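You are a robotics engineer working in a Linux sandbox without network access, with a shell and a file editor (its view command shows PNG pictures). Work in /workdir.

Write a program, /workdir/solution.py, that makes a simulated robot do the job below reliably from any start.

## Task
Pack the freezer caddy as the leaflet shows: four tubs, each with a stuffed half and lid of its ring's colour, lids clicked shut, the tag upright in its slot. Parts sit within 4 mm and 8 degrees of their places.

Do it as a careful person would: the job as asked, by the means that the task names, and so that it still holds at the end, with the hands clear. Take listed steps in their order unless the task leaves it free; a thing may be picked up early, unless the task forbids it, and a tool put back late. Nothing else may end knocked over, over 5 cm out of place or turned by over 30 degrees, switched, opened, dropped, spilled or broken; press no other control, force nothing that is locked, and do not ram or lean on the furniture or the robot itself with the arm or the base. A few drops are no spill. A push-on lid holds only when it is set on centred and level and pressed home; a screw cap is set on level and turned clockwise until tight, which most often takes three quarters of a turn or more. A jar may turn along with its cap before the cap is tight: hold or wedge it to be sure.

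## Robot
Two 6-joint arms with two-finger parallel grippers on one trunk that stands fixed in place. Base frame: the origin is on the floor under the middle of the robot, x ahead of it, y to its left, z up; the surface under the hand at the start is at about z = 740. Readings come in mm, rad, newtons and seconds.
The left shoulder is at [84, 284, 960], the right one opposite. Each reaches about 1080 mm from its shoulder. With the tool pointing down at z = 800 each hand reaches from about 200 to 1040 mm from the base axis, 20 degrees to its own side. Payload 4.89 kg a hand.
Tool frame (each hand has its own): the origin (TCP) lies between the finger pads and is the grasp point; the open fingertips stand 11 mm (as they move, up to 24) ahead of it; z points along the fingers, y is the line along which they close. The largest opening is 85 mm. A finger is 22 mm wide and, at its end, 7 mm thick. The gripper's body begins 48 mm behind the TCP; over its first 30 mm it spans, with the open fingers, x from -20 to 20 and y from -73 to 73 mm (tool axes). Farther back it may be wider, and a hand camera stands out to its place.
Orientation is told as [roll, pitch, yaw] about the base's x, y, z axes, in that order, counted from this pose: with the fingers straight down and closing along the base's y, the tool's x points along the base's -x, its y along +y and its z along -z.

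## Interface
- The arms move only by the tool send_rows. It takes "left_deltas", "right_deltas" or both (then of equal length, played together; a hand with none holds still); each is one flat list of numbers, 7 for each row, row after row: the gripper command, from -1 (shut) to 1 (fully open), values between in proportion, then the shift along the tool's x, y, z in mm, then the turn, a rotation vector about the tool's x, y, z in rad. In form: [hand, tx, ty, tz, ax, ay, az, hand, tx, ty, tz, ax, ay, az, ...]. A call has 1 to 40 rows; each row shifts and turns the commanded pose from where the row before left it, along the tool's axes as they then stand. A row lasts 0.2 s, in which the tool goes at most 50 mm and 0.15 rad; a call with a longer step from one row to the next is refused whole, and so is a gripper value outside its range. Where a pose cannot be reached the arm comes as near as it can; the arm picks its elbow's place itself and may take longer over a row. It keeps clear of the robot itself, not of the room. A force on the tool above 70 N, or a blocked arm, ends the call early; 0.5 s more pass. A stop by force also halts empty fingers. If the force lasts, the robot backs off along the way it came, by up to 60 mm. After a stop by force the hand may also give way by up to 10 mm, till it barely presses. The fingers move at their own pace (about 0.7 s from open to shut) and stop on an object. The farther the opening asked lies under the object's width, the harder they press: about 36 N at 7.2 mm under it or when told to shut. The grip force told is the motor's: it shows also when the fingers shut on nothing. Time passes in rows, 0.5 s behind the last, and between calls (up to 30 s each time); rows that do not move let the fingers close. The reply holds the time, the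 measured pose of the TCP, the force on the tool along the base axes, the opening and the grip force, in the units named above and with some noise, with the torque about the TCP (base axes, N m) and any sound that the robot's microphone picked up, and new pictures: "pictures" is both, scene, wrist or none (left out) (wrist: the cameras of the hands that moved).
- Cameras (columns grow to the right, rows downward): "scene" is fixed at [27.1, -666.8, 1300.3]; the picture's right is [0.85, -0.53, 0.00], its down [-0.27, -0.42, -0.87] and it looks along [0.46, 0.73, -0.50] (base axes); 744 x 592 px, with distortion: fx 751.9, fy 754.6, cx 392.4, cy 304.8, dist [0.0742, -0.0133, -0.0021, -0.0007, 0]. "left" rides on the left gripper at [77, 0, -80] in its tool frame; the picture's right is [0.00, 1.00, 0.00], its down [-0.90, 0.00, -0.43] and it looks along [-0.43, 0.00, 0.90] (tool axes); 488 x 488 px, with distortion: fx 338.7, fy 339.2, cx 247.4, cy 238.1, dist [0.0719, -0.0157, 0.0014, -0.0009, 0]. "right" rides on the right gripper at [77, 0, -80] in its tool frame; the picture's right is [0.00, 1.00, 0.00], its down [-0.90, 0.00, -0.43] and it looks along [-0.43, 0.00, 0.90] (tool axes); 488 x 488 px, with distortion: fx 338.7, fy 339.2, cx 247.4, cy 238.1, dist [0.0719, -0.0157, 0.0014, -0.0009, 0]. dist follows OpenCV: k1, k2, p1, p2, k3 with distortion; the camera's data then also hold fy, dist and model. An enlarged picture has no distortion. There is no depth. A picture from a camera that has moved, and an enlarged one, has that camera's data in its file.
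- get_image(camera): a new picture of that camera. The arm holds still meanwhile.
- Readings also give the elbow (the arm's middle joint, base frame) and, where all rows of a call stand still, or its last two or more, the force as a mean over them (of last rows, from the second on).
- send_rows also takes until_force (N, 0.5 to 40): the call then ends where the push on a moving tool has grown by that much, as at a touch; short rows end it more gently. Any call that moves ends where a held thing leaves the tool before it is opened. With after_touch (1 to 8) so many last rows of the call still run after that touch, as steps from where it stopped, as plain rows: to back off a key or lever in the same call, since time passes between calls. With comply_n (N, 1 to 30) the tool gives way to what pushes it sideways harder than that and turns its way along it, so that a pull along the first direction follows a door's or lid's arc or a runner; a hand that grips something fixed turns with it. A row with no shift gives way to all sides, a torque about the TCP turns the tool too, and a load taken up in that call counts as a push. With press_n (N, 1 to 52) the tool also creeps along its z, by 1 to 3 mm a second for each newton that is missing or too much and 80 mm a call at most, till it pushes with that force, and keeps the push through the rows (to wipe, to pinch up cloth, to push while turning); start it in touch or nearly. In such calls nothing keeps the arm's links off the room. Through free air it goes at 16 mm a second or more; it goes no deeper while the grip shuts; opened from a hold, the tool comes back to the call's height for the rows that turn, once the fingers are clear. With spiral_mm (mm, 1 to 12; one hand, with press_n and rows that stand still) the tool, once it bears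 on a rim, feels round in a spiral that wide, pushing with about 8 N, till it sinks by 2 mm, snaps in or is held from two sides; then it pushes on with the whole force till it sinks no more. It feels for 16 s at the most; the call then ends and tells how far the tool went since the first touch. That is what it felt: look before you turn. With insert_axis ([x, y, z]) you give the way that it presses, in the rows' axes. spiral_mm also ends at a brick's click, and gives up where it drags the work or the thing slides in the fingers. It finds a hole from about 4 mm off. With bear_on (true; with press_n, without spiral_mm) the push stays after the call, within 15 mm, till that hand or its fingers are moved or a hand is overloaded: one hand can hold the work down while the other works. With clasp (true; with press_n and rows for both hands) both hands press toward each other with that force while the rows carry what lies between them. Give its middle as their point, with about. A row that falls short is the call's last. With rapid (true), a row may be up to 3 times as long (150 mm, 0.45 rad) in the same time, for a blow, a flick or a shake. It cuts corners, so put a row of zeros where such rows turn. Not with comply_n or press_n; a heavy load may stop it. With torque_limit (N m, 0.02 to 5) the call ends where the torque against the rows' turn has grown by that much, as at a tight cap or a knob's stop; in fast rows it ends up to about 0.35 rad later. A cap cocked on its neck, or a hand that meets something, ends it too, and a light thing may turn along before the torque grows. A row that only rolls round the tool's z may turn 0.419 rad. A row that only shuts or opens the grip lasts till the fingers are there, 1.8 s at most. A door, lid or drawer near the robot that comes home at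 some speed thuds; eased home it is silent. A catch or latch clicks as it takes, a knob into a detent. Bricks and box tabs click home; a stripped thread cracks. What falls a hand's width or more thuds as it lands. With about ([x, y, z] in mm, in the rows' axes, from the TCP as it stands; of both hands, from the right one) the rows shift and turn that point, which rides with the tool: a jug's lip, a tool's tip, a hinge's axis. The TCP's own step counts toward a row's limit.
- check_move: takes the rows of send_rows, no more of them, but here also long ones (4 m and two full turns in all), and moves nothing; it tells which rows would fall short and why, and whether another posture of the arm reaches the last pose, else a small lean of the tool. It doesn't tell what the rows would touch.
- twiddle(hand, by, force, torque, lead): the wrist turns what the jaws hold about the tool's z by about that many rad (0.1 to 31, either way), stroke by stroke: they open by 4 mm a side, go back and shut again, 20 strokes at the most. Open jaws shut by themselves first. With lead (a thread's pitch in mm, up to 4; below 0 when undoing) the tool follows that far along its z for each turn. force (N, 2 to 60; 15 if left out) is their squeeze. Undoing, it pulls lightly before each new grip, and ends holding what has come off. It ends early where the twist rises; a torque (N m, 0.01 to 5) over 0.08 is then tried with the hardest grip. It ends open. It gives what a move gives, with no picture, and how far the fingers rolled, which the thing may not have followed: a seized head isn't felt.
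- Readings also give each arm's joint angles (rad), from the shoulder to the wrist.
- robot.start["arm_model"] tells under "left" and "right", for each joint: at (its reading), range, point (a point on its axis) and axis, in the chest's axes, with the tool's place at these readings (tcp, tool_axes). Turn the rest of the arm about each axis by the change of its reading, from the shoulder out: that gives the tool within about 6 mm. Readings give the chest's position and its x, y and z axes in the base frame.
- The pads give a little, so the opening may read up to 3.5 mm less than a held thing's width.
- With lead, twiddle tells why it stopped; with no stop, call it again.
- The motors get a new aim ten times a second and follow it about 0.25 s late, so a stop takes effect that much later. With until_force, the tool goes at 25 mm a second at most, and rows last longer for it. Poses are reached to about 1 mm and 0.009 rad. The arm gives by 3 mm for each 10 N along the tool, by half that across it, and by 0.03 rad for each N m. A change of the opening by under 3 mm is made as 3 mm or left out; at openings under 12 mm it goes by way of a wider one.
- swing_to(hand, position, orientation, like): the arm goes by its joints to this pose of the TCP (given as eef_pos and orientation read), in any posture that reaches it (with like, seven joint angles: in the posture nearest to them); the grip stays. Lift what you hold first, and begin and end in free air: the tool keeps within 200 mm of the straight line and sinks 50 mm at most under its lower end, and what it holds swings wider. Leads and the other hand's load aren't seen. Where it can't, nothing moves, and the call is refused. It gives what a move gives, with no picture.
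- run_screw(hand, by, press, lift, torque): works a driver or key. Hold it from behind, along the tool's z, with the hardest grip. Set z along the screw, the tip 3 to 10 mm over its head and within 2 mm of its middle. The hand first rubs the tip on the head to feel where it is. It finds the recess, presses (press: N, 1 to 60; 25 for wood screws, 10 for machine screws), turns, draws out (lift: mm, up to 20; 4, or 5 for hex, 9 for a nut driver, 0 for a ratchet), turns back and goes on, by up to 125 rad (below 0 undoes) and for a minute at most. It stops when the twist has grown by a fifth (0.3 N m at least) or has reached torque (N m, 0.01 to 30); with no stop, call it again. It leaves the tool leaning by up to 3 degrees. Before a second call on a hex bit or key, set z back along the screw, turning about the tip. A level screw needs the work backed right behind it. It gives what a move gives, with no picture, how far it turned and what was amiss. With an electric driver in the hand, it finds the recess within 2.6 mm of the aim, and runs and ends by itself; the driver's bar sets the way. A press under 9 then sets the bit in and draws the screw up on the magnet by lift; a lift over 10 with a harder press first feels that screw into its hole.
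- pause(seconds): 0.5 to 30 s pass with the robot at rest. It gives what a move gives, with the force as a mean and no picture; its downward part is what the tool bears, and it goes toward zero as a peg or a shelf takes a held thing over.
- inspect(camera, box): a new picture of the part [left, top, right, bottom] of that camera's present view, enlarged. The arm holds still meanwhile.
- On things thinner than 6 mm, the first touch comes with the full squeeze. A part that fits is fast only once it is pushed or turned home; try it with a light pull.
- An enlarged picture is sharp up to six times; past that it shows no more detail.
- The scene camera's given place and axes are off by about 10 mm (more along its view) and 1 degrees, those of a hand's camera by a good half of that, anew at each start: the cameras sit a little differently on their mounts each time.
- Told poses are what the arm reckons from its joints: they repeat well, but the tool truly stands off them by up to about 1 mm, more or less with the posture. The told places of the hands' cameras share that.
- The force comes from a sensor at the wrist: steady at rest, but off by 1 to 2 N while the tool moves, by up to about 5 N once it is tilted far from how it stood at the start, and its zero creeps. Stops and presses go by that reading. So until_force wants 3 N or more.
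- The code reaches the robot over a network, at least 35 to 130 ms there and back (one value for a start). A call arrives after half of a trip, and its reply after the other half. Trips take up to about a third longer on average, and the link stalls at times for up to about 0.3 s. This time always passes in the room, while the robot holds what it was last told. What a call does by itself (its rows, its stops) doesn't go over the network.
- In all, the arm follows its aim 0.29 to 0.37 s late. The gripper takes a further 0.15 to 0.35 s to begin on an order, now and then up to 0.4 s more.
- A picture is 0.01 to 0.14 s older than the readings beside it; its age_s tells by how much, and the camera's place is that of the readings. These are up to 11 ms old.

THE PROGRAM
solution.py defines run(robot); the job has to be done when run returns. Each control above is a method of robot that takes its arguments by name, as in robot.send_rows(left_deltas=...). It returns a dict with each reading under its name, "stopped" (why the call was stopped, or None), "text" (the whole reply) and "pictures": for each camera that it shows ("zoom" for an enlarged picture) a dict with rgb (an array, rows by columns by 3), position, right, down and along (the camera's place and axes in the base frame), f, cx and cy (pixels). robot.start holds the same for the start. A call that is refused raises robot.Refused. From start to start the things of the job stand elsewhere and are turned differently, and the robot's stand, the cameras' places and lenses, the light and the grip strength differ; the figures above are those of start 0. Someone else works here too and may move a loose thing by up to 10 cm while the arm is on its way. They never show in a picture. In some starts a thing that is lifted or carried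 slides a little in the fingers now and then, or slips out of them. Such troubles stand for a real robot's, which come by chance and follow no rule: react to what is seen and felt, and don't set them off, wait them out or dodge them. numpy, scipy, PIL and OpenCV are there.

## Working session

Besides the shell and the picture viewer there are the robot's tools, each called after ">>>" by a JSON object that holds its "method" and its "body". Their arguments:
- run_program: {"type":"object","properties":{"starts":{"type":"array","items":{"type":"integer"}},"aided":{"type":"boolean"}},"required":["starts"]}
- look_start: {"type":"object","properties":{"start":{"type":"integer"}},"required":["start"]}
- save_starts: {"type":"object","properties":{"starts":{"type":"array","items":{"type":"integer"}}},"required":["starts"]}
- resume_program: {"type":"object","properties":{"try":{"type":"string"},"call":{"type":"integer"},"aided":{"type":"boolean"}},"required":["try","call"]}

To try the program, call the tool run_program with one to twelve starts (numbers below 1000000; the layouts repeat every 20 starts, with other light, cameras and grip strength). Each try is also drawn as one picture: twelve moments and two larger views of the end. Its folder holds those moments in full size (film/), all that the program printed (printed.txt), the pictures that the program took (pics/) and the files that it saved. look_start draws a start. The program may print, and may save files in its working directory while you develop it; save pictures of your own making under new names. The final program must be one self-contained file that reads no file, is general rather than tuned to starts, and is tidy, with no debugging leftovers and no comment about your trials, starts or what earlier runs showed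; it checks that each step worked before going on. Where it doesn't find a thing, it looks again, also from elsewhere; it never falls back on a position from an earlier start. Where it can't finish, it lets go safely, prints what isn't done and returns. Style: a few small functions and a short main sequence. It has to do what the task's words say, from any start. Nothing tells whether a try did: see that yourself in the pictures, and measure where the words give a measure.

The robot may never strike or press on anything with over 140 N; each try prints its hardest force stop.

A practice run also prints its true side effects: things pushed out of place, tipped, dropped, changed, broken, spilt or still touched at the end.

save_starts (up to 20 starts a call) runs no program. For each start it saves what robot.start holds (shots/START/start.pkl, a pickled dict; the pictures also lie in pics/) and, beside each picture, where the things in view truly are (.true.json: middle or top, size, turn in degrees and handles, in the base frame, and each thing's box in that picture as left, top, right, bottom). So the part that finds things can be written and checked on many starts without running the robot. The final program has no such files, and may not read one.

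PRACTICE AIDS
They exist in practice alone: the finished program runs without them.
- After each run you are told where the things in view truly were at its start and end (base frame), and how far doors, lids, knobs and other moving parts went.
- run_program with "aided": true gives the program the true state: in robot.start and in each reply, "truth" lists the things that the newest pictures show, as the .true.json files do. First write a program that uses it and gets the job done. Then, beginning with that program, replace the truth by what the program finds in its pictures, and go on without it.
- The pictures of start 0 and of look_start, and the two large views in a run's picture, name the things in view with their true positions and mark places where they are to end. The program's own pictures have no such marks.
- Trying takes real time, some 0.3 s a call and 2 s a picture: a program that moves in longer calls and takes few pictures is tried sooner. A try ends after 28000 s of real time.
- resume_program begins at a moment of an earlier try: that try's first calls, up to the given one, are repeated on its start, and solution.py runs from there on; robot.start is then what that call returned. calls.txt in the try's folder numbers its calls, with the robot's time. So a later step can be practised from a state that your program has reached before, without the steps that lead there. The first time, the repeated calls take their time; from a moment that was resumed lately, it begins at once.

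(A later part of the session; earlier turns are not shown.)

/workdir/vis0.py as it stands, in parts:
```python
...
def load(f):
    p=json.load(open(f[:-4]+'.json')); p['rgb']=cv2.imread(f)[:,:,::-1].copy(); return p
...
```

```bash
cd /workdir; for s in 0 4; do echo "== $s"; grep -E "lift|carry|over|hover|insert|touch|push" runs/009_start$s/printed.txt | grep -E "IN " | sed -E 's/\[[^]]*\] e //' | cut -c1-140; done | head -150
```

```text
== 0
r lift 52.7 [ 0.3 -0.3 -0.7] F [0.3, 0.7, -0.3] op 2.9 30.5 IN [ 0.8 -0.8 28.3] y0 t0 
r carry 57.0 [ 1.  -0.1 -0.1] F [0.4, 0.8, -0.4] op 2.9 31.2 IN [ 0.8 -0.  28.9] y0 t0 
r over 58.4 [ 1.2 -0.2  0.1] F [0.2, 0.2, -0.2] op 2.9 30.2 IN [ 0.8 -0.  29.1] y0 t0 
r hover 59.7 [ 0.3 -0.5 -0.1] F [0.0, 0.5, -0.3] op 2.9 30.9 IN [ 0.2  0.  28.9] y0 t0 
r insert 61.3 [-0.2  0.3 31.2] F [-1.3, 0.6, -0.1] op 2.9 30.9 IN [ 0.5 -0.2 29.2] y0 t0 ['stopped in row 5 (right hand): the force on the t
r push 62.6 [ 0.3 -0.4  0.2] F [-2.9, 0.5, 0.3] op 2.9 30.9 IN [ 0.1 -0.  29.4] y0 t1 
l lift 86.0 [-0.1  0.2 -0.2] F [0.8, 0.0, -1.1] op 4.0 31.8 IN [ 1.  40.2 33.9] y60 t0 
l carry 90.1 [-0.5  0.5  0.4] F [0.3, 0.5, -1.0] op 4.0 32.2 IN [ 0.5 40.7 34.2] y61 t1 
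l over 91.3 [ 0.2 -0.2  0.6] F [1.1, -0.4, -0.7] op 4.0 32.0 IN [ 0.3 40.3 34.3] y61 t1 
l hover 92.7 [-0.3 -0.4  0.5] F [0.0, -0.6, -0.2] op 4.0 32.2 IN [ 1.  41.1 34.3] y61 t1 
l insert 95.4 [ 0.6 -0.3 10.9] F [0.6, -0.3, 1.2] op 4.0 32.5 IN [ 0.6 41.4 33.8] y61 t0 ['stopped in row 10 (left hand): the force on the t
l lift 113.5 [-0.1 -0.5  0.5] F [-0.1, 0.3, -1.9] op 4.8 32.5 IN [  0.8 -40.5  34.2] y-20 t0 
l carry 116.4 [-0.1 -0.   0.1] F [0.7, 0.8, -1.0] op 4.8 32.7 IN [  0.9 -40.7  34.1] y-20 t0 
l over 117.6 [ 0.1 -0.5 -0.1] F [0.3, 0.5, -0.6] op 4.8 32.3 IN [  0.2 -40.4  33.8] y-20 t0 
l hover 119.0 [-0.  -0.6  1. ] F [0.7, -0.1, -0.3] op 4.8 32.6 IN [  0.4 -40.2  33.9] y-20 t0 
l hover 120.1 [-0.  -0.3 -0.3] F [0.6, -0.2, -0.4] op 4.8 32.6 IN [  0.4 -40.6  33.7] y-20 t0 
l insert 122.5 [ 0.2  1.  10.8] F [0.4, -0.4, 0.5] op 4.8 32.0 IN [  0.6 -40.5  33.8] y-21 t0 ['stopped in row 9 (left hand): the force on t
l lift 141.7 [ 0.6 -0.1  0.3] F [1.0, -0.1, -1.0] op 4.4 32.3 IN [ 1.  41.2 34.7] y87 t0 
l carry 145.6 [2.8 0.6 3. ] F [0.9, 0.4, -0.5] op 4.0 31.9 IN [ 0.4 41.  34.6] y83 t1 
l over 146.8 [2.7 1.  3.3] F [0.5, -0.7, -0.8] op 4.0 32.3 IN [ 0.5 40.4 34.9] y83 t1 
l hover 148.1 [2.7 0.5 3.2] F [0.5, -0.2, -0.2] op 4.0 31.8 IN [ 0.9 40.7 34.9] y83 t1 
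l hover 149.3 [-0.5 -0.1 -0.2] F [0.2, -0.1, 0.0] op 4.0 32.2 IN [ 0. 41. 34.] y82 t0 
l insert 151.7 [ 0.8 -0.2 11.4] F [0.6, -0.5, 0.8] op 4.0 31.9 IN [ 0.8 41.2 34.6] y82 t0 ['stopped in row 9 (left hand): the force on the t
l lift 171.7 [0.1 0.6 0.1] F [0.5, -0.3, -0.7] op 4.4 32.5 IN [ -0.3 -40.9  34.1] y86 t0 
l carry 174.9 [ 1.1  1.  -0.1] F [0.1, 0.7, -1.1] op 3.6 31.4 IN [  0.3 -40.3  35.8] y80 t1 
l over 176.1 [1.2 0.7 0.2] F [0.4, -0.5, -0.5] op 3.6 31.9 IN [  0.5 -41.1  36.1] y80 t1 
l hover 177.4 [1.1 0.6 0.1] F [0.2, -0.8, -0.4] op 3.6 32.1 IN [  0.7 -40.8  36. ] y80 t1 
l hover 178.5 [0.  0.4 0.1] F [0.6, -0.5, -0.3] op 3.6 31.7 IN [  0.2 -40.5  36.1] y79 t1 
l insert 181.0 [-0.2  0.  13.1] F [0.5, 0.1, 1.0] op 3.6 31.7 IN [  0.  -40.5  35.2] y79 t1 ['stopped in row 9 (left hand): the force on the
l lift 202.1 [ 0.   0.2 -0.4] F [0.0, -0.1, -1.6] op 50.4 5.5 IN [ 0.3  0.1 22.6] y0 t0 
l carry 206.4 [ 2.3  0.2 -0.4] F [0.3, -0.5, -1.3] op 50.4 4.7 IN [ 0.2 -0.  25.6] y-7 t0 
l over 207.6 [ 2.4  0.5 -0.7] F [0.1, -0.4, -1.1] op 50.4 5.1 IN [-0.  -0.4 25.3] y-7 t0 
l hover 208.7 [ 1.9  0.2 -0.5] F [0.0, -0.1, -0.9] op 50.4 4.9 IN [-0.3 -0.3 25.5] y-7 t0 
l hover 209.9 [ 0.5 -0.1 -0.1] F [0.0, -0.1, -0.7] op 50.4 5.1 IN [-0.   0.1 25.9] y-7 t0 
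l insert 213.2 [-0.5  0.5 13.6] F [1.3, -0.2, -1.2] op 50.4 4.1 IN [ 0.5 -0.3 23.6] y-8 t0 ['stopped in row 14 (left hand): the force on the
r lift 235.6 [-1.2  0.3 -0.1] F [0.8, 0.7, -0.6] op 50.4 4.5 IN [-0.6 -0.  22.9] y0 t0 
r carry 240.4 [ 0.3 -0.2  0.3] F [0.5, 0.2, -1.0] op 50.4 4.1 IN [-0.9 -0.3 23.3] y0 t0 
r over 241.6 [ 1.  -0.1  0.5] F [1.2, 0.4, -1.0] op 50.4 4.7 IN [-0.6  0.4 22.5] y0 t1 
r hover 242.7 [ 0.8 -0.2  0.2] F [0.5, 0.5, -0.2] op 50.4 4.1 IN [-0.9  0.2 23.2] y0 t1 
r hover 243.8 [-0.2  0.5  0.1] F [0.5, 0.6, -0.5] op 50.4 4.4 IN [-0.2 -0.1 23.1] y1 t0 
r insert 247.4 [ 0.1 -0.4 10.7] F [0.0, 0.7, -0.3] op 50.8 4.3 IN [-0.6 -0.  21.7] y1 t0 ['stopped in row 15 (right hand): the force on the 
l lift 268.0 [-0.5  0.1  0.2] F [0.5, -0.2, -1.2] op 50.8 4.6 IN [-0.2 -0.4 23.2] y0 t0 
l carry 272.0 [ 0.6  0.4 -1.5] F [0.2, -0.4, -1.5] op 50.8 4.4 IN [-0.8 -0.3 22.5] y0 t0 
l over 273.1 [ 0.5  0.4 -1. ] F [0.7, -0.1, -0.9] op 50.8 4.5 IN [ 0.5 -0.2 23. ] y0 t0 
l hover 274.3 [ 0.7  0.9 -0.5] F [0.9, -0.6, -1.0] op 50.8 4.6 IN [-0.5  0.  22.5] y0 t0 
l hover 275.4 [-0.2 -0.1 -0.9] F [0.7, 0.0, -1.0] op 50.8 4.2 IN [ 0.4 -0.2 23.1] y0 t0 
l insert 278.9 [ 0.1  0.2 10.7] F [0.8, -0.1, -0.4] op 50.8 4.4 IN [ 0.2 -0.3 21.7] y0 t0 ['stopped in row 14 (left hand): the force on the 
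r lift 301.4 [ 0.2 -0.2  0.7] F [0.8, 0.8, -1.0] op 50.8 4.6 IN [-0.1  0.4 23.7] y0 t0 
r carry 305.8 [-0.7 -0.3  1.1] F [0.2, 0.5, -0.8] op 50.8 4.3 IN [ 0.7  0.5 23.1] y0 t0 
r over 307.0 [-0.4 -0.2  0.8] F [0.8, 0.1, -1.0] op 50.8 4.4 IN [-0.1  0.7 22.8] y0 t0 
r hover 308.1 [-0.9 -0.3  0.9] F [0.7, 0.6, -0.6] op 50.8 4.0 IN [ 0.6 -0.2 22.9] y0 t0 
r hover 309.2 [ 0.5 -0.3 -0.4] F [0.7, 0.8, -0.3] op 50.8 4.3 IN [-0.4  0.2 23.6] y0 t0 
r insert 312.6 [ 0.1  0.3 10.8] F [0.8, 0.7, -0.8] op 50.8 3.9 IN [-0.1  0.3 20.8] y0 t0 ['stopped in row 14 (right hand): the force on the 
r lift 334.6 [-0.3 -0.8 -0.3] F [0.2, 0.7, -0.8] op 24.1 35.0 IN [-0.2 -0.4 21.7] y-88 t0 
r carry 337.6 [-0.1 -0.3  0.6] F [0.6, 0.3, -0.8] op 24.1 35.7 IN [-0.1 -0.4 20.6] y-88 t0 
r over 338.7 [ 0.6 -0.3  0.2] F [0.1, 0.3, -0.7] op 24.1 35.3 IN [-0.4 -0.4 21.2] y-88 t0 
r hover 339.9 [ 0.3 -0.2  0.2] F [0.3, 0.4, -0.8] op 24.1 35.7 IN [-0.1 -0.2 21.2] y-88 t0 
r touch 342.0 [ 0.1  0.  12.7] F [1.1, 0.9, 1.9] op 24.1 35.8 IN [ 0.  -0.2 21.7] y-88 t0 ['stopped in row 8 (right hand): the force on the 
r push 343.3 [0.2 0.2 3.7] F [0.2, -0.4, 9.4] op 24.1 35.6 IN [ 0.2 -0.4 21.4] y-88 t0 
r push 344.7 [0.7 0.6 7. ] F [-1.2, -1.7, 18.6] op 24.1 35.4 IN [-0.3 -0.8 20.7] y-88 t0 
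r push 346.0 [ 0.5  0.3 10.1] F [-4.0, -3.5, 26.8] op 24.1 35.9 IN [-0.5 -0.5 20.8] y-88 t0 ['heard: snap']
r lift 364.3 [ 0.  -0.2 -0.5] F [0.8, -0.2, -0.3] op 24.1 35.6 IN [-0.3 -0.3 20.5] y-88 t0 
r carry 367.6 [ 0.5  0.5 -1.5] F [0.4, 0.5, -0.1] op 24.1 36.4 IN [-0.3  0.2 20.5] y-88 t1 
r over 368.8 [ 0.8  0.5 -1. ] F [0.9, 0.5, -0.2] op 24.1 36.0 IN [ 0.  -0.8 21. ] y-88 t1 
r hover 370.0 [ 0.7  0.7 -1.2] F [0.6, 0.8, 0.2] op 24.1 36.5 IN [-0.3 -0.5 20.8] y-88 t1 
r hover 371.1 [ 0.5 -0.4 -0.3] F [0.7, 0.9, -0.3] op 24.1 36.0 IN [-0.4 -0.5 20.7] y-88 t0 
r hover 372.3 [-0.7  0.  -0.5] F [0.6, 1.0, -0.2] op 24.1 35.6 IN [-0.6  0.1 20.5] y-88 t0 
r touch 374.3 [ 0.5  0.7 11.9] F [0.7, 0.3, 1.3] op 24.1 35.5 IN [-0.1 -0.7 20.9] y-88 t0 ['stopped in row 7 (right hand): the force on the 
r push 375.6 [0.  0.  3.8] F [0.4, 0.4, 8.0] op 24.1 36.2 IN [-0.2  0.3 20.7] y-88 t0 
r push 377.0 [0.2 0.2 7.6] F [-0.1, -0.5, 15.5] op 24.1 35.4 IN [ 0.   0.1 20.5] y-88 t0 
r push 378.3 [ 0.5  0.  10.5] F [-1.4, -2.0, 22.8] op 24.1 35.6 IN [-0.7  0.4 20.4] y-88 t0 ['heard: snap']
r lift 398.1 [0.5 0.5 0. ] F [0.8, 0.8, -0.7] op 24.1 35.6 IN [ 0.6 -0.5 21. ] y-88 t0 
r carry 401.6 [ 0.7 -0.5 -1. ] F [1.0, 0.3, 0.0] op 24.1 35.9 IN [ 0.5  0.2 21. ] y-88 t0 
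r over 402.8 [ 0.6 -0.1 -0.8] F [1.0, 0.4, 0.2] op 24.1 36.2 IN [ 0.4 -0.2 20.2] y-88 t0 
r hover 403.9 [0.5 0.3 0. ] F [0.5, 0.5, 0.1] op 24.1 35.1 IN [-0.1 -0.5 21. ] y-88 t0 
r touch 406.0 [-0.2  0.  12.4] F [0.3, 0.9, 1.7] op 24.1 35.8 IN [ 0.7 -0.5 21.4] y-88 t0 ['stopped in row 7 (right hand): the force on the 
r push 407.3 [0.  0.1 3.8] F [-1.0, -0.1, 8.5] op 24.1 35.8 IN [-0.3 -0.5 21.2] y-88 t0 
r push 408.6 [0.1 0.3 7.5] F [-3.0, -1.3, 17.5] op 24.1 36.0 IN [-0.2  0.3 20.9] y-88 t0 
r push 409.9 [-0.1  0.1 10.4] F [-7.7, -2.6, 24.5] op 24.1 35.3 IN [ 0.6 -0.5 20.8] y-88 t0 ['heard: snap']
r lift 429.8 [-0.8 -0.2  0.3] F [1.1, 0.9, -0.2] op 24.1 35.4 IN [-0.6 -0.1 21.3] y-88 t0 
r carry 433.8 [-1.5  0.5 -1.3] F [1.3, 0.7, 0.0] op 24.1 35.8 IN [-0.4 -0.6 21.7] y-88 t0 
r over 435.0 [-1.3  0.3 -1.1] F [0.3, 1.1, 0.2] op 24.1 36.1 IN [-0.1 -0.4 21.9] y-88 t0 
r hover 436.1 [-0.9 -0.3 -0.8] F [0.8, 0.4, -0.1] op 24.1 36.2 IN [-0.  -0.1 21.2] y-88 t0 
r hover 437.2 [-0.5  0.5 -0.8] F [1.5, 0.9, 0.1] op 24.1 36.0 IN [-0.6  0.1 21.2] y-88 t0 
r hover 438.4 [ 0.3 -0.1  0.2] F [1.0, 0.6, -0.2] op 24.1 35.4 IN [-0.8 -0.3 21.2] y-88 t0 
r touch 440.5 [ 0.1  0.4 12.9] F [0.4, 1.0, 1.5] op 24.1 36.0 IN [-0.8 -0.7 21.9] y-88 t0 ['stopped in row 8 (right hand): the force on the 
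r push 441.9 [0.1 0.2 3.8] F [-0.1, 0.1, 8.5] op 24.1 35.9 IN [-0.7  0.1 21.7] y-88 t0 
r push 443.2 [0.3 0.3 7.6] F [-0.2, 0.5, 16.1] op 24.1 35.0 IN [-0.5  0.  21.5] y-88 t0 
r push 444.5 [ 0.5  0.3 10.4] F [-2.5, -1.7, 22.9] op 24.1 35.5 IN [-0.3  0.  21.3] y-87 t0 ['heard: snap']
== 4
r lift 52.8 [-0.5  0.2  0.2] F [-0.2, -0.2, -0.5] op 2.7 34.3 IN [ 0.7 -0.3 29.2] y0 t0 
r carry 57.1 [-1.4 -0.2 -0.3] F [0.2, -0.8, -0.2] op 2.7 34.6 IN [-0.   0.1 28.7] y0 t0 
r over 58.4 [-1.1 -0.3 -0.7] F [-0.8, 0.6, 0.1] op 2.7 34.2 IN [-0.1  0.3 28.3] y0 t0 
r hover 59.7 [-0.4 -0.7 -0.3] F [-0.4, -0.3, 0.3] op 2.7 34.9 IN [ 0.4  0.2 28.7] y0 t0 
r hover 60.8 [-0.2  0.4 -0.3] F [-0.2, 0.0, 0.1] op 2.7 34.6 IN [ 0.5  0.4 28.7] y0 t0 
r insert 63.2 [ 0.2  0.2 14.7] F [0.1, 0.1, 1.1] op 2.7 34.2 IN [ 0.7  0.7 28.7] y0 t0 ['stopped in row 8 (right hand): the force on the too
r push 64.5 [0.4 0.3 7.8] F [-2.6, -3.0, 20.7] op 2.7 34.4 IN [ 0.9  0.1 28.5] y0 t0 
l lift 88.0 [ 1.   0.4 -0.4] F [-0.2, 0.3, 0.1] op 4.4 36.4 IN [  0.7 -40.7  33.5] y-85 t0 
l carry 91.5 [0.7 0.7 0.7] F [-0.3, 0.3, 0.3] op 4.4 35.9 IN [  0.7 -40.4  33.9] y-84 t1 
l over 92.8 [ 1.3  0.2 -0.1] F [0.2, 0.6, 0.4] op 4.0 36.0 IN [  0.3 -40.   34.9] y-83 t2 
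l hover 94.2 [1.4 1.  0.1] F [-0.1, 0.7, 0.3] op 4.0 36.1 IN [ -0.3 -40.5  35.1] y-83 t2 
l hover 95.4 [0.1 0.1 0.1] F [0.4, -0.2, 0.0] op 4.0 36.4 IN [  0.4 -40.6  35.2] y-83 t2 
l insert 98.1 [-0.1 -0.6 12.4] F [0.7, 0.2, 0.8] op 4.0 36.3 IN [  0.4 -41.1  34.5] y-83 t1 ['stopped in row 9 (left hand): the force on the
l lift 115.9 [-0.1  0.4  0.6] F [0.1, -0.3, 0.0] op 4.4 36.1 IN [-0.9 41.1 35.6] y-85 t0 
l carry 119.2 [ 0.5 -0.6  0.1] F [0.0, 0.3, -0.2] op 4.4 36.5 IN [-1.3 41.1 35.2] y-85 t0 
l over 120.5 [ 1.  -0.4  0.2] F [0.2, 0.1, 0.2] op 4.4 36.3 IN [-0.5 40.9 35.3] y-85 t0 
l hover 121.8 [1.2 0.3 0.3] F [0.1, -0.4, 0.0] op 4.4 36.4 IN [-0.6 40.8 35.4] y-85 t0 
l hover 122.9 [ 0.  -0.4  0.4] F [0.1, -0.3, -0.1] op 4.4 36.5 IN [-0.5 40.5 35.4] y-86 t0 
l insert 125.5 [-0.1 -0.1 12.3] F [0.1, -0.6, 0.8] op 4.4 36.7 IN [-0.6 40.6 35.3] y-86 t0 ['stopped in row 9 (left hand): the force on the 
l lift 144.7 [-0.1 -0.4 -0.8] F [-0.1, 0.5, -0.1] op 4.4 35.9 IN [  0.9 -40.4  33.1] y-85 t0 
l carry 148.3 [ 0.5 -0.4 -0.6] F [-0.2, 0.3, 0.5] op 4.0 35.5 IN [  0.7 -40.9  33.4] y-83 t0 
l over 149.6 [ 0.5 -0.9 -0.5] F [0.4, 0.7, 0.5] op 4.0 36.5 IN [  1.1 -40.6  33.5] y-83 t0 
l hover 150.9 [ 0.3  0.2 -0.6] F [-0.3, 0.3, 0.4] op 4.0 36.1 IN [  0.6 -40.9  33.3] y-83 t0 
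l insert 153.5 [ 0.9  0.  10.2] F [0.2, 0.2, 1.6] op 4.0 35.5 IN [  0.5 -40.9  33.2] y-83 t0 ['stopped in row 9 (left hand): the force on th
l lift 172.1 [-0.2  0.1  0.5] F [0.3, 0.3, 0.5] op 4.4 36.1 IN [-1.1 40.7 33.5] y-84 t0 
l carry 175.5 [-1.2  0.1  0.8] F [-0.1, 0.1, 0.0] op 4.4 36.3 IN [-1.4 41.3 33.8] y-84 t0 
l over 176.8 [-0.8  0.4  0.8] F [0.7, -0.3, 0.0] op 4.4 36.2 IN [-0.9 40.8 33.8] y-84 t0 
l hover 178.1 [-0.7 -0.1  1.1] F [0.0, 0.5, 0.5] op 4.4 36.3 IN [-0.6 40.6 34. ] y-84 t0 
l hover 179.2 [ 0.3 -0.3  0.2] F [0.4, 0.3, 0.4] op 4.4 36.5 IN [-0.7 40.7 34.2] y-84 t0 
l insert 181.9 [-0.2  0.1 10.8] F [0.0, -0.2, 2.2] op 4.4 36.7 IN [-0.8 40.7 33.8] y-84 t0 ['stopped in row 10 (left hand): the force on the
l lift 200.5 [-0.6  0.6 59.8] F [-0.3, -0.1, 0.0] op 48.7 0.0 IN [-1.000e-01 -1.000e+00  1.468e+02] y0 t0 
l lift 212.2 [-0.5  0.1 60.6] F [0.2, 0.6, 0.4] op 48.7 0.0 IN [ -0.    0.2 147.6] y0 t0 
l lift 225.1 [-0.6 -0.3 59.9] F [0.5, 0.2, 0.3] op 48.7 0.1 IN [ -1.3   0.2 146.9] y0 t0 
l lift 237.6 [-0.3  0.  68.3] F [0.0, 0.7, 0.1] op 48.7 0.1 IN [-1.000e-01 -3.000e-01  1.553e+02] y0 t0 
l lift 249.4 [-0.2  0.3 60.5] F [0.2, 0.7, 0.6] op 48.7 0.1 IN [ 0.000e+00 -1.000e-01  1.475e+02] y0 t0 
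l lift 262.1 [-0.5  0.  60.3] F [0.5, 0.5, 0.0] op 48.7 0.1 IN [4.000e-01 1.000e-01 1.473e+02] y0 t0 
r lift 277.9 [-0.4 -0.1 -0.2] F [0.0, -0.1, -1.2] op 50.4 4.8 IN [-0.5  0.7 22.8] y0 t0 
r carry 282.3 [0.5 0.  0. ] F [-0.3, -0.6, -1.0] op 50.4 4.6 IN [-1.3  0.1 23. ] y-1 t1 
r over 283.8 [ 0.8 -0.4  0.1] F [-0.1, -0.4, -0.8] op 50.4 3.6 IN [-0.6  0.3 22.1] y-1 t1 
r hover 284.9 [ 0.5 -0.3 -0.2] F [-0.4, -0.4, 0.0] op 50.4 4.5 IN [-0.9 -0.2 22.8] y-1 t1 
r insert 288.5 [ 0.1  0.3 10. ] F [-0.1, -0.3, -0.7] op 50.4 4.3 IN [-0.6 -0.  21. ] y-1 t0 ['stopped in row 14 (right hand): the force on t
l lift 310.4 [ 0.2 -0.7  0.4] F [0.1, 0.0, -0.7] op 50.8 4.3 IN [ 0.1 -0.2 23.4] y0 t0 
l carry 314.5 [ 0.  -1.4 -0.1] F [0.5, 0.6, -0.9] op 50.8 4.7 IN [ 0.3  0.  22.9] y-1 t0 
l over 315.8 [-0.1 -0.8  0.3] F [-0.1, -0.1, -0.1] op 50.8 4.7 IN [-0.1 -0.2 23.3] y0 t0 
l hover 316.9 [-0.7 -0.4 -0.5] F [0.6, 0.3, -0.7] op 50.8 4.7 IN [ 0.1  0.6 23.5] y0 t0 
l hover 318.0 [0.8 0.2 0.6] F [0.3, -0.1, -1.0] op 50.8 4.9 IN [ 0.6 -0.1 23.6] y0 t0 
l hover 319.1 [-0.3 -0.3  0. ] F [0.9, 0.1, -0.6] op 50.8 4.7 IN [ 0.   0.2 23. ] y0 t0 
l insert 322.7 [ 0.3 -0.3 11.2] F [0.2, 0.3, -0.5] op 50.8 4.3 IN [ 0.4 -0.2 21.2] y-1 t0 ['stopped in row 14 (left hand): the force on the 
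r lift 343.1 [ 0.1 -0.2  3. ] F [-0.1, -0.7, -1.3] op 50.4 4.9 IN [ 0.5 -0.2 26. ] y0 t0 
r carry 347.7 [ 1.7 -0.6  3.2] F [-0.2, -0.8, -0.9] op 50.4 4.9 IN [-0.4 -0.3 25.2] y0 t0 
r over 348.9 [ 1.9 -1.4  2.7] F [0.0, 0.5, -0.6] op 50.4 4.8 IN [ 0.1 -0.3 25.7] y0 t0 
r hover 350.0 [ 0.8 -1.   3.1] F [0.1, 0.0, -0.3] op 50.4 4.8 IN [-0.   0.6 26.1] y0 t0 
r hover 351.2 [1.  0.  0.1] F [0.3, -0.9, -0.3] op 50.4 5.1 IN [-0.3  0.7 25.1] y1 t0 
r hover 352.3 [-0.1  0.4 -0.3] F [0.2, -0.6, -0.8] op 50.4 4.9 IN [-0.6  0.7 25.7] y0 t0 
r insert 355.7 [ 0.2  0.3 13.3] F [0.4, -0.5, -0.6] op 50.4 4.6 IN [-0.3 -0.1 23.3] y0 t0 ['stopped in row 13 (right hand): the force on the
r lift 377.7 [ 0.  -0.1  0.1] F [0.7, -0.3, -0.4] op 23.9 40.4 IN [-0.  -0.2 21.1] y-86 t0 
r carry 381.0 [ 0.6 -0.1  0.4] F [0.1, -1.0, -0.3] op 23.9 39.9 IN [ 0.6 -0.5 21.4] y-86 t0 
r over 382.3 [ 0.5 -0.1  0.4] F [0.5, -0.6, -0.3] op 23.9 39.8 IN [ 0.5  0.5 21.4] y-86 t0 
r hover 383.4 [-0.2 -0.3  0.3] F [0.1, -0.5, 0.5] op 23.9 40.3 IN [ 0.3 -0.2 21.3] y-86 t0 
```

```bash
cd /workdir; sed -n 110,128p runs/009_start4/printed.txt | cut -c1-220; echo; sed -n 113,126p runs/009_start3/printed.txt | cut -c1-240; echo; sed -n 174,187p runs/009_start14/printed.txt | cut -c1-240; echo; sed -n 243,256p runs/009_start4/printed.txt | cut -c1-220; echo; sed -n 55,64p runs/009_start1/printed.txt | cut -c1-220
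```

```text
l  187.3 [419.5, -77.6, 899.9] e [ 0.3  0.  -0.1] F [-0.5, 0.2, 0.2] op 16.0 0.1  
l  190.5 [388.3, 354.0, 1120.4] e [ 1.3 -0.9  0.4] F [-0.2, 0.4, 0.2] op 16.0 0.0  
l  191.4 [388.5, 354.0, 1120.5] e [ 1.5 -0.9  0.5] F [0.1, 0.1, 0.2] op 16.0 0.0  
l  192.5 [388.5, 354.0, 1120.5] e [ 1.5 -0.9  0.5] F [0.0, 0.1, 0.4] op 16.0 0.0  
l  195.0 [288.3, 390.7, 850.5] e [ 1.3 -0.3  0.5] F [0.0, 0.5, 0.6] op 68.0 0.0  
l  196.1 [287.2, 391.3, 850.3] e [0.2 0.3 0.3] F [0.4, 0.2, 0.4] op 68.0 0.0  
l  197.1 [287.5, 391.4, 845.5] e [ 0.3  0.1 59.5] F [0.0, 0.0, 0.4] op 68.0 0.0  
l close 199.0 [287.4, 391.3, 845.4] e [ 0.2  0.  59.4] F [0.0, 0.0, 0.3] op 48.7 0.1 IN [ 0.5 -0.2 82.4] y0 t0 
l lift 200.5 [286.6, 391.9, 909.8] e [-0.6  0.6 59.8] F [-0.3, -0.1, 0.0] op 48.7 0.0 IN [-1.000e-01 -1.000e+00  1.468e+02] y0 t0 
LOST
l  201.8 [286.7, 391.8, 959.5] e [-0.5  0.5 59.5] F [0.6, 0.5, 0.4] op 48.7 0.0  
l  203.9 [387.3, 353.8, 1179.6] e [ 0.3 -1.1 59.6] F [-0.5, 0.9, 0.1] op 48.7 0.1  
l  206.4 [286.4, 391.0, 909.4] e [-0.6  0.  59.4] F [-0.1, 0.7, 0.7] op 68.0 0.0  
l  207.8 [287.0, 390.9, 850.0] e [ 0.  -0.1  0. ] F [0.6, 0.6, 0.6] op 68.0 0.0  
l  208.9 [287.0, 390.9, 847.0] e [ 0.  0. 61.] F [0.2, 0.5, 0.8] op 68.0 0.1  
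l close 210.7 [287.0, 391.9, 846.7] e [ 0.   1.  60.7] F [0.3, 0.3, 0.9] op 48.7 0.1 IN [ 0.4 -0.7 83.7] y0 t0 
l lift 212.2 [286.5, 391.0, 910.6] e [-0.5  0.1 60.6] F [0.2, 0.6, 0.4] op 48.7 0.0 IN [ -0.    0.2 147.6] y0 t0 
LOST
l  213.4 [286.5, 391.6, 960.5] e [-0.5  0.7 60.5] F [0.1, 0.8, 0.4] op 48.7 0.0  

l  185.1 [510.2, 450.8, 1120.8] e [-0.8 -2.3  0.8] F [-0.8, -0.6, -0.1] op 16.0 0.1  
l  186.0 [510.3, 450.8, 1120.7] e [-0.7 -2.3  0.7] F [-0.7, 0.0, 0.0] op 16.0 0.1  
l  187.0 [510.3, 450.8, 1120.7] e [-0.7 -2.3  0.7] F [-0.5, -0.1, 0.1] op 16.0 0.0  
l  189.4 [426.6, 488.1, 851.2] e [-0.4 -0.9  1.2] F [-0.8, 0.1, 0.6] op 68.0 0.0  
l  190.4 [427.5, 488.4, 850.1] e [ 0.5 -0.6  0.1] F [-0.1, 0.1, 0.4] op 68.0 0.1  
l  191.5 [427.0, 489.3, 850.2] e [0.  0.3 0.2] F [-0.3, 0.3, 0.4] op 68.0 0.1  
      NEW red stuffed half [444.0, 402.0, 763.0] 13.0 0
l  194.8 [426.6, 489.0, 785.4] e [-0.4 -0.3 -0.6] F [-0.6, 0.3, 0.5] op 68.0 0.1  
l close 196.5 [426.6, 489.0, 785.3] e [-0.4 -0.3 -0.7] F [-0.6, 0.2, 0.4] op 48.8 0.0 IN [  9.  -88.2  22.5] y-4 t0 
l lift 198.1 [426.1, 488.8, 849.4] e [-0.9 -0.5 -0.6] F [-0.6, 0.3, -0.2] op 48.8 0.0 IN [  8.5 -88.   86.6] y-4 t0 
LOST
l  199.3 [426.7, 488.9, 899.6] e [-0.3 -0.4 -0.4] F [-0.6, 0.1, -0.4] op 48.8 0.0  
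l  201.4 [511.9, 453.1, 1119.4] e [ 0.9  0.  -0.6] F [-0.5, -0.1, -0.1] op 48.8 0.1  
l  203.8 [443.5, 402.0, 849.6] e [-0.5  0.  -0.4] F [-0.4, 0.4, 0.6] op 68.0 0.1  

r  288.4 [468.9, -340.3, 849.3] e [ 0.9 -0.3 -0.7] F [0.2, 0.0, 0.3] op 67.9 0.0  
r  289.5 [468.0, -339.9, 849.2] e [ 0.   0.1 -0.8] F [-0.1, 0.1, 0.3] op 67.9 0.1  
r  292.8 [468.0, -340.0, 786.5] e [ 0.  -0.1  0.5] F [0.5, -0.2, 0.3] op 67.9 0.0  
r close 295.2 [468.0, -340.0, 786.2] e [ 0.  -0.1  0.2] F [0.8, -0.1, 0.3] op 55.2 1.7 IN [-0.   0.1 23.2] y0 t0 ['stopped in row 3 (right hand): the held thing left the tool; the commanded ']
      NEW red stuffed half [461.0, -335.0, 763.0] -158.0 0
r lift 296.8 [467.7, -339.9, 850.1] e [-0.3  0.1  0.1] F [-0.1, 0.4, -0.2] op 49.3 0.1 IN [ 4.6  7.1 87.1] y3 t0 ['stopped in row 4 (right hand): the held thing left the tool; the commanded ']
LOST
r  298.0 [467.6, -340.2, 900.0] e [-0.1 -0.3  0. ] F [0.4, 0.0, -0.1] op 49.3 0.0  
r  300.1 [466.3, -266.8, 1120.1] e [ 0.1 -0.1  0.1] F [0.4, 0.0, -0.3] op 49.3 0.0  
r  302.6 [461.2, -335.1, 849.8] e [ 0.2 -0.1 -0.2] F [0.9, 0.6, 0.6] op 67.9 0.0  
r  305.9 [460.9, -335.0, 786.0] e [-0.3  0.1  0. ] F [0.5, 0.2, 0.7] op 67.9 0.1  
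r close 308.3 [460.8, -335.0, 786.5] e [-0.4  0.1  0.5] F [0.6, 0.2, 0.5] op 51.1 5.0 IN [-0.5  0.8 22.5] y0 t0 ['stopped in row 3 (right hand): the held thing left the tool; the commanded ']
r lift 309.8 [460.4, -334.8, 850.3] e [-0.4  0.2  0.3] F [0.2, 0.3, -0.8] op 50.5 5.7 IN [-0.8  0.5 23.3] y0 t0 
r  310.8 [460.5, -334.8, 879.8] e [-0.3  0.2 -0.2] F [0.2, -0.1, -0.7] op 50.5 6.0 IN [-0.7  0.6 22.8] y0 t0 

r  399.1 [388.9, -304.8, 1120.5] e [1.9 0.3 0.5] F [0.2, -0.4, -0.4] op 45.1 0.0  
r  401.6 [430.3, -208.0, 850.7] e [0.3 0.  0.7] F [0.1, -0.6, 0.7] op 50.4 0.1  
      NEW orange tub lid [460.0, -216.0, 759.0] -86.0 0
r  405.2 [430.0, -208.1, 780.2] e [-0.3 -0.1  0.2] F [0.0, -0.5, 0.6] op 50.4 0.0  
r close 407.2 [430.0, -208.1, 780.3] e [-0.3 -0.1  0.3] F [0.1, -0.4, 0.7] op 0.0 32.2 IN [-30.   -8.   21.2] y-86 t0 
r lift 408.8 [430.4, -208.4, 850.2] e [ 0.1 -0.4  0.2] F [0.0, -0.4, -0.3] op 0.0 32.3 IN [-29.7  -7.7  91.1] y-86 t0 
LOST
r  410.0 [430.6, -207.9, 899.9] e [ 0.3  0.1 -0.1] F [-0.4, -0.5, -0.3] op 0.0 32.2  
r  412.1 [387.3, -304.9, 1119.9] e [ 0.3  0.2 -0.1] F [0.2, -0.4, -0.2] op 0.0 32.3  
r  414.6 [459.9, -216.2, 849.5] e [-0.1 -0.2 -0.5] F [0.0, -0.7, 0.6] op 50.4 0.0  
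r  418.3 [460.5, -216.1, 780.6] e [0.6 0.1 0.6] F [0.2, -0.5, 0.7] op 50.4 0.0  
r close 420.3 [460.5, -216.1, 780.6] e [0.6 0.1 0.6] F [0.4, -0.5, 0.9] op 23.9 39.5 IN [ 0.5  0.1 21.6] y-86 t0 
r lift 421.8 [459.9, -216.3, 850.1] e [ 0.  -0.1  0.1] F [0.2, -0.1, -1.0] op 23.9 39.6 IN [ 0.9  0.3 21.1] y-86 t0 
r  422.9 [460.3, -216.4, 880.6] e [ 0.4 -0.2  0.6] F [0.3, -0.4, -0.6] op 23.9 39.9 IN [ 0.3  0.4 21.6] y-86 t0 

   PLACED freezer tub [663.0, 40.0, 771.0] -85.0 0
l  103.8 [658.5, 84.0, 900.0] e [-0.9  0.2  0. ] F [0.3, 0.4, 0.1] op 16.0 0.1  
l  106.3 [532.7, 308.5, 1120.9] e [-1.3 -1.6  0.9] F [0.0, 0.4, -0.3] op 16.0 0.0  
      NEW freezer tub [670.0, 263.0, 770.0] -90.0 0
l  109.0 [679.9, 154.8, 865.3] e [-1.1  0.3  0.3] F [-0.4, 0.7, 0.5] op 24.0 0.0  
      NEW freezer tub [667.0, 277.0, 770.0] -89.0 0
l  110.2 [681.3, 155.2, 865.1] e [0.3 0.7 0.1] F [-0.2, 0.7, 0.1] op 24.0 0.2  
l  111.3 [681.0, 153.5, 865.0] e [ 0. -1.  0.] F [-0.1, 0.5, 0.4] op 24.0 0.0  
l  112.8 [666.9, 233.1, 864.8] e [-0.1  0.6 -0.2] F [0.4, 0.1, -0.1] op 24.0 0.0  
l  113.9 [667.0, 232.5, 865.1] e [0.  0.  0.1] F [0.1, -0.2, 0.0] op 24.0 0.1  
```

```bash
cd /workdir; python3 -c "
import pickle,numpy as np
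for s in (0,1,3,4,13,14):
    d=pickle.load(open(f'runs/009_start{s}/data.pkl','rb')); print(s,len(d))
d=pickle.load(open('runs/009_start4/data.pkl','rb'))
print([ (i,x['tag'],x['hand'][0]) for i,x in enumerate(d)][:60])
print(d[0]['pic'].keys()); print(d[0]['truth'][0])
"; head -30 runs/009_start4/calls.txt | cut -c1-200
```

```text
0 103
1 104
3 107
4 124
13 103
14 107
[(0, 'survey', 'r'), (1, 'calib', 'r'), (2, 'calib', 'r'), (3, 'calib', 'r'), (4, 'calib', 'r'), (5, 'tray', 'r'), (6, 'calib', 'l'), (7, 'calib', 'l'), (8, 'calib', 'l'), (9, 'calib', 'l'), (10, 'tray', 'l'), (11, 'tray', 'r'), (12, 'look tag', 'r'), (13, 'before tag', 'r'), (14, 'lifted tag', 'r'), (15, 'target tag', 'r'), (16, 'hover tag', 'r'), (17, 'after tag', 'r'), (18, 'tray', 'l'), (19, 'look freezer tub', 'l'), (20, 'before freezer tub', 'l'), (21, 'lifted freezer tub', 'l'), (22, 'target freezer tub', 'l'), (23, 'hover freezer tub', 'l'), (24, 'after freezer tub', 'l'), (25, 'tray', 'l'), (26, 'look freezer tub', 'l'), (27, 'before freezer tub', 'l'), (28, 'lifted freezer tub', 'l'), (29, 'target freezer tub', 'l'), (30, 'hover freezer tub', 'l'), (31, 'after freezer tub', 'l'), (32, 'tray', 'l'), (33, 'look freezer tub', 'l'), (34, 'before freezer tub', 'l'), (35, 'lifted freezer tub', 'l'), (36, 'target freezer tub', 'l'), (37, 'hover freezer tub', 'l'), (38, 'after freezer tub', 'l'), (39, 'tray', 'l'), (40, 'look freezer tub', 'l'), (41, 'before freezer tub', 'l'), (42, 'lifted freezer tub', 'l'), (43, 'target freezer tub', 'l'), (44, 'hover freezer tub', 'l'), (45, 'after freezer tub', 'l'), (46, 'tray', 'l'), (47, 'look red stuffed half', 'l'), (48, 'before red stuffed half', 'l'), (49, 'lifted red stuffed half', 'l'), (50, 'tray', 'l'), (51, 'look red stuffed half', 'l'), (52, 'before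 red stuffed half', 'l'), (53, 'lifted red stuffed half', 'l'), (54, 'tray', 'l'), (55, 'look red stuffed half', 'l'), (56, 'before red stuffed half', 'l'), (57, 'lifted red stuffed half', 'l'), (58, 'tray', 'l'), (59, 'look red stuffed half', 'l')]
dict_keys(['position', 'right', 'down', 'along', 'f', 'cx', 'cy', 'fy', 'dist', 'model', 'age_s', 'rgb'])
{'name': 'freezer caddy', 'centre': [454.0, 24.0, 753.0], 'size': [230.0, 250.0, 26.0], 'yaw': -86.0, 'tilt': 0, 'foot_top_z': [740.0, 766.0]}
1 1.1 s send_rows
2 2.2 s send_rows
3 4.1 s send_rows
4 6.5 s send_rows
5 6.6 s get_image
6 7.5 s send_rows
7 9.0 s send_rows
8 9.2 s get_image
9 12.3 s send_rows
10 12.4 s get_image
11 15.5 s send_rows
12 15.6 s get_image
13 18.8 s send_rows
14 18.9 s get_image
15 19.8 s send_rows
16 23.0 s send_rows
17 23.1 s get_image
18 25.8 s send_rows
19 27.3 s send_rows
20 27.5 s get_image
21 30.6 s send_rows
22 30.7 s get_image
23 33.9 s send_rows
24 34.0 s get_image
25 37.1 s send_rows
26 37.2 s get_image
27 38.2 s send_rows
28 41.3 s send_rows
29 41.4 s get_image
30 42.3 s send_rows
```

```bash
cd /workdir; python3 -c "
import pickle,numpy as np,json,glob
s=pickle.load(open('shots/4/start.pkl','rb'))
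print(s.keys())
print(json.dumps(s['arm_model']['left']))
print(s['text'])
for k in range(20):
    T={}
    for f in glob.glob(f'shots/{k}/**/*.true.json',recursive=True):
        for t in json.load(open(f)) if isinstance(json.load(open(f)),list) else json.load(open(f)).get('things',[]):
            T[(t['name'],tuple(t['centre']))]=t
    print(k,[(n[0][:1]+n[0][-4:],int(n[1][0]),int(n[1][1]),int(t['yaw'])) for n,t in T.items() if 'half' in n[0] or 'tag' in n[0] or 'caddy' in n[0]])
"; ls shots/4 shots/4/*
```

```text
dict_keys(['stopped', 'text', 'time_s', 'left_eef_pos', 'left_orientation', 'left_ft_force', 'left_torque', 'left_opening', 'left_grip_force', 'left_joint angles', 'left_elbow', 'right_eef_pos', 'right_orientation', 'right_ft_force', 'right_torque', 'right_opening', 'right_grip_force', 'right_joint angles', 'right_elbow', 'chest position', 'chest axes', 'pictures', 'arm_model'])
{"at": [0.02601, 0.10402, 0.0, 1.64358, 1.7483, 1.57027, 0.02583], "range": [[-2.96706, 2.96706], [-1.65806, 1.95477], [0.0, 0.0], [0.03491, 2.86234], [-1.15192, 4.76475], [-2.96706, 2.96706], [-3.05433, 3.05433]], "point": [[60.0, 420.0, 0.0], [56.4, 282.0, 0.0], [56.4, 282.0, 0.0], [104.0, 411.9, 422.7], [489.7, 401.8, 353.7], [486.4, 274.9, 353.7], [586.4, 272.2, 253.7]], "axis": [[0.0, 0.0, -1.0], [0.026, 0.9997, 0.0], [0.0, 0.0, 0.0], [0.026, 0.9997, 0.0], [-0.026, -0.9997, 0.0], [0.9997, -0.026, 0.0005], [-0.0005, 0.0006, 1.0]], "slides": [false, false, false, false, false, false, false], "tcp": [586.5, 272.1, 111.7], "tool_axes": [[-1.0, 0.0003, -0.0005], [0.0003, 1.0, -0.0006], [0.0005, -0.0006, -1.0]]}
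time_s: 0.0
left_eef_pos: [586.6, 271.9, 1071.9]
left_orientation: [0.0, 0.0, 0.0]
left_ft_force: [0.0, 0.0, 0.0]
left_torque: [0.0, 0.0, 0.0]
left_opening: 85.3
left_grip_force: 0.0
left_joint angles: [0.026, 0.105, 0.0, 1.644, 1.749, 1.571, 0.026]
left_elbow: [103.9, 411.9, 1383.0]
right_eef_pos: [621.4, -218.1, 1039.2]
right_orientation: [0.0, 0.0, -0.001]
right_ft_force: [0.0, 0.0, 0.0]
right_torque: [0.0, 0.0, 0.0]
right_opening: 85.3
right_grip_force: 0.1
right_joint angles: [0.119, 0.239, 0.0, 1.569, 1.808, 1.571, 0.12]
right_elbow: [158.8, -401.1, 1373.0]
chest position: [-0.0, 0.1, 959.9]
chest axes: [[1.0, -0.0004, 0.0], [0.0004, 1.0, 0.0], [0.0, 0.0, 1.0]]
0 [('faddy', 489, 126, 93), ('rhalf', 356, 530, 3), ('ohalf', 378, -106, -4), ('ohalf', 343, 375, -14), ('rhalf', 364, -260, 72), ('f tag', 385, -180, 2)]
1 [('faddy', 601, -21, -85), ('rhalf', 458, 341, 8), ('ohalf', 475, -253, -2), ('ohalf', 457, 185, -9), ('rhalf', 485, -400, 9), ('f tag', 484, -326, 4)]
2 [('faddy', 486, 124, -91), ('rhalf', 332, 520, 15), ('ohalf', 380, -114, -5), ('ohalf', 352, 365, -2), ('rhalf', 382, -263, 6), ('f tag', 385, -188, 1)]
3 [('faddy', 604, 124, 94), ('rhalf', 427, 489, 17), ('ohalf', 471, -114, -1), ('ohalf', 452, 335, 0), ('rhalf', 483, -261, 10), ('f tag', 481, -187, 5)]
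4 [('faddy', 454, 24, -86), ('rhalf', 287, 391, 15), ('ohalf', 325, -202, -2), ('ohalf', 305, 236, -2), ('rhalf', 312, -328, 171), ('f tag', 334, -276, 4)]
5 [('faddy', 541, 68, -88), ('rhalf', 429, 441, 19), ('ohalf', 458, -181, 1), ('ohalf', 458, 288, 2), ('rhalf', 453, -340, -17), ('f tag', 470, -254, 7)]
6 [('faddy', 611, 135, -77), ('rhalf', 515, 548, 8), ('ohalf', 508, -123, -1), ('ohalf', 514, 392, -9), ('rhalf', 522, -271, 10), ('f tag', 519, -197, 5)]
7 [('faddy', 516, 223, -93), ('rhalf', 419, 590, 5), ('ohalf', 429, -60, -5), ('ohalf', 411, 434, -12), ('rhalf', 406, -229, 88), ('f tag', 434, -134, 1)]
8 [('faddy', 591, 162, -84), ('rhalf', 421, 525, 19), ('ohalf', 461, -127, -1), ('ohalf', 452, 372, 2), ('rhalf', 474, -275, 10), ('f tag', 471, -200, 5)]
9 [('faddy', 561, 12, -90), ('rhalf', 455, 432, 6), ('ohalf', 454, -238, 2), ('ohalf', 450, 276, -11), ('rhalf', 475, -385, 13), ('f tag', 468, -311, 8)]
10 [('faddy', 435, 47, -94), ('rhalf', 338, 431, 15), ('ohalf', 376, -202, -2), ('ohalf', 356, 276, -2), ('rhalf', 385, -350, 9), ('f tag', 384, -276, 4)]
11 [('faddy', 540, 34, -83), ('rhalf', 434, 394, 11), ('ohalf', 468, -203, 0), ('ohalf', 443, 238, -6), ('rhalf', 483, -351, 11), ('f tag', 479, -277, 6)]
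12 [('faddy', 585, 137, 94), ('rhalf', 424, 505, 20), ('ohalf', 476, -103, -2), ('ohalf', 456, 352, 3), ('rhalf', 485, -250, 9), ('f tag', 484, -176, 4)]
13 [('faddy', 517, 56, -89), ('rhalf', 411, 422, 8), ('ohalf', 425, -203, -2), ('ohalf', 412, 266, -9), ('rhalf', 415, -368, 98), ('f tag', 434, -276, 4)]
14 [('faddy', 559, 61, 80), ('rhalf', 438, 437, 9), ('ohalf', 481, -160, -5), ('ohalf', 440, 281, -8), ('rhalf', 468, -340, -161), ('f tag', 486, -234, 1)]
15 [('faddy', 544, 32, -88), ('rhalf', 382, 391, 18), ('ohalf', 422, -186, -5), ('ohalf', 408, 237, 1), ('rhalf', 417, -362, -21), ('f tag', 427, -260, 1)]
16 [('faddy', 480, 18, -92), ('rhalf', 342, 385, 11), ('ohalf', 354, -222, 1), ('ohalf', 351, 229, -6), ('rhalf', 344, -367, -99), ('f tag', 366, -295, 7)]
17 [('faddy', 504, 90, -86), ('rhalf', 371, 453, 14), ('ohalf', 426, -159, -3), ('ohalf', 387, 298, -3), ('rhalf', 433, -307, 8), ('f tag', 434, -233, 3)]
18 [('faddy', 418, 55, -92), ('rhalf', 315, 451, 3), ('ohalf', 325, -215, -3), ('rhalf', 332, -363, 8), ('f tag', 332, -289, 3)]
19 [('faddy', 523, 37, -90), ('rhalf', 333, 402, 15), ('ohalf', 372, -199, -4), ('ohalf', 351, 247, -2), ('rhalf', 378, -347, 7), ('f tag', 379, -273, 2)]
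shots/4/start.pkl

shots/4:
pics
start.pkl

shots/4/pics:
000_left.json
000_left.png
000_left.true.json
000_right.json
000_right.png
000_right.true.json
000_scene.json
000_scene.png
000_scene.true.json
```

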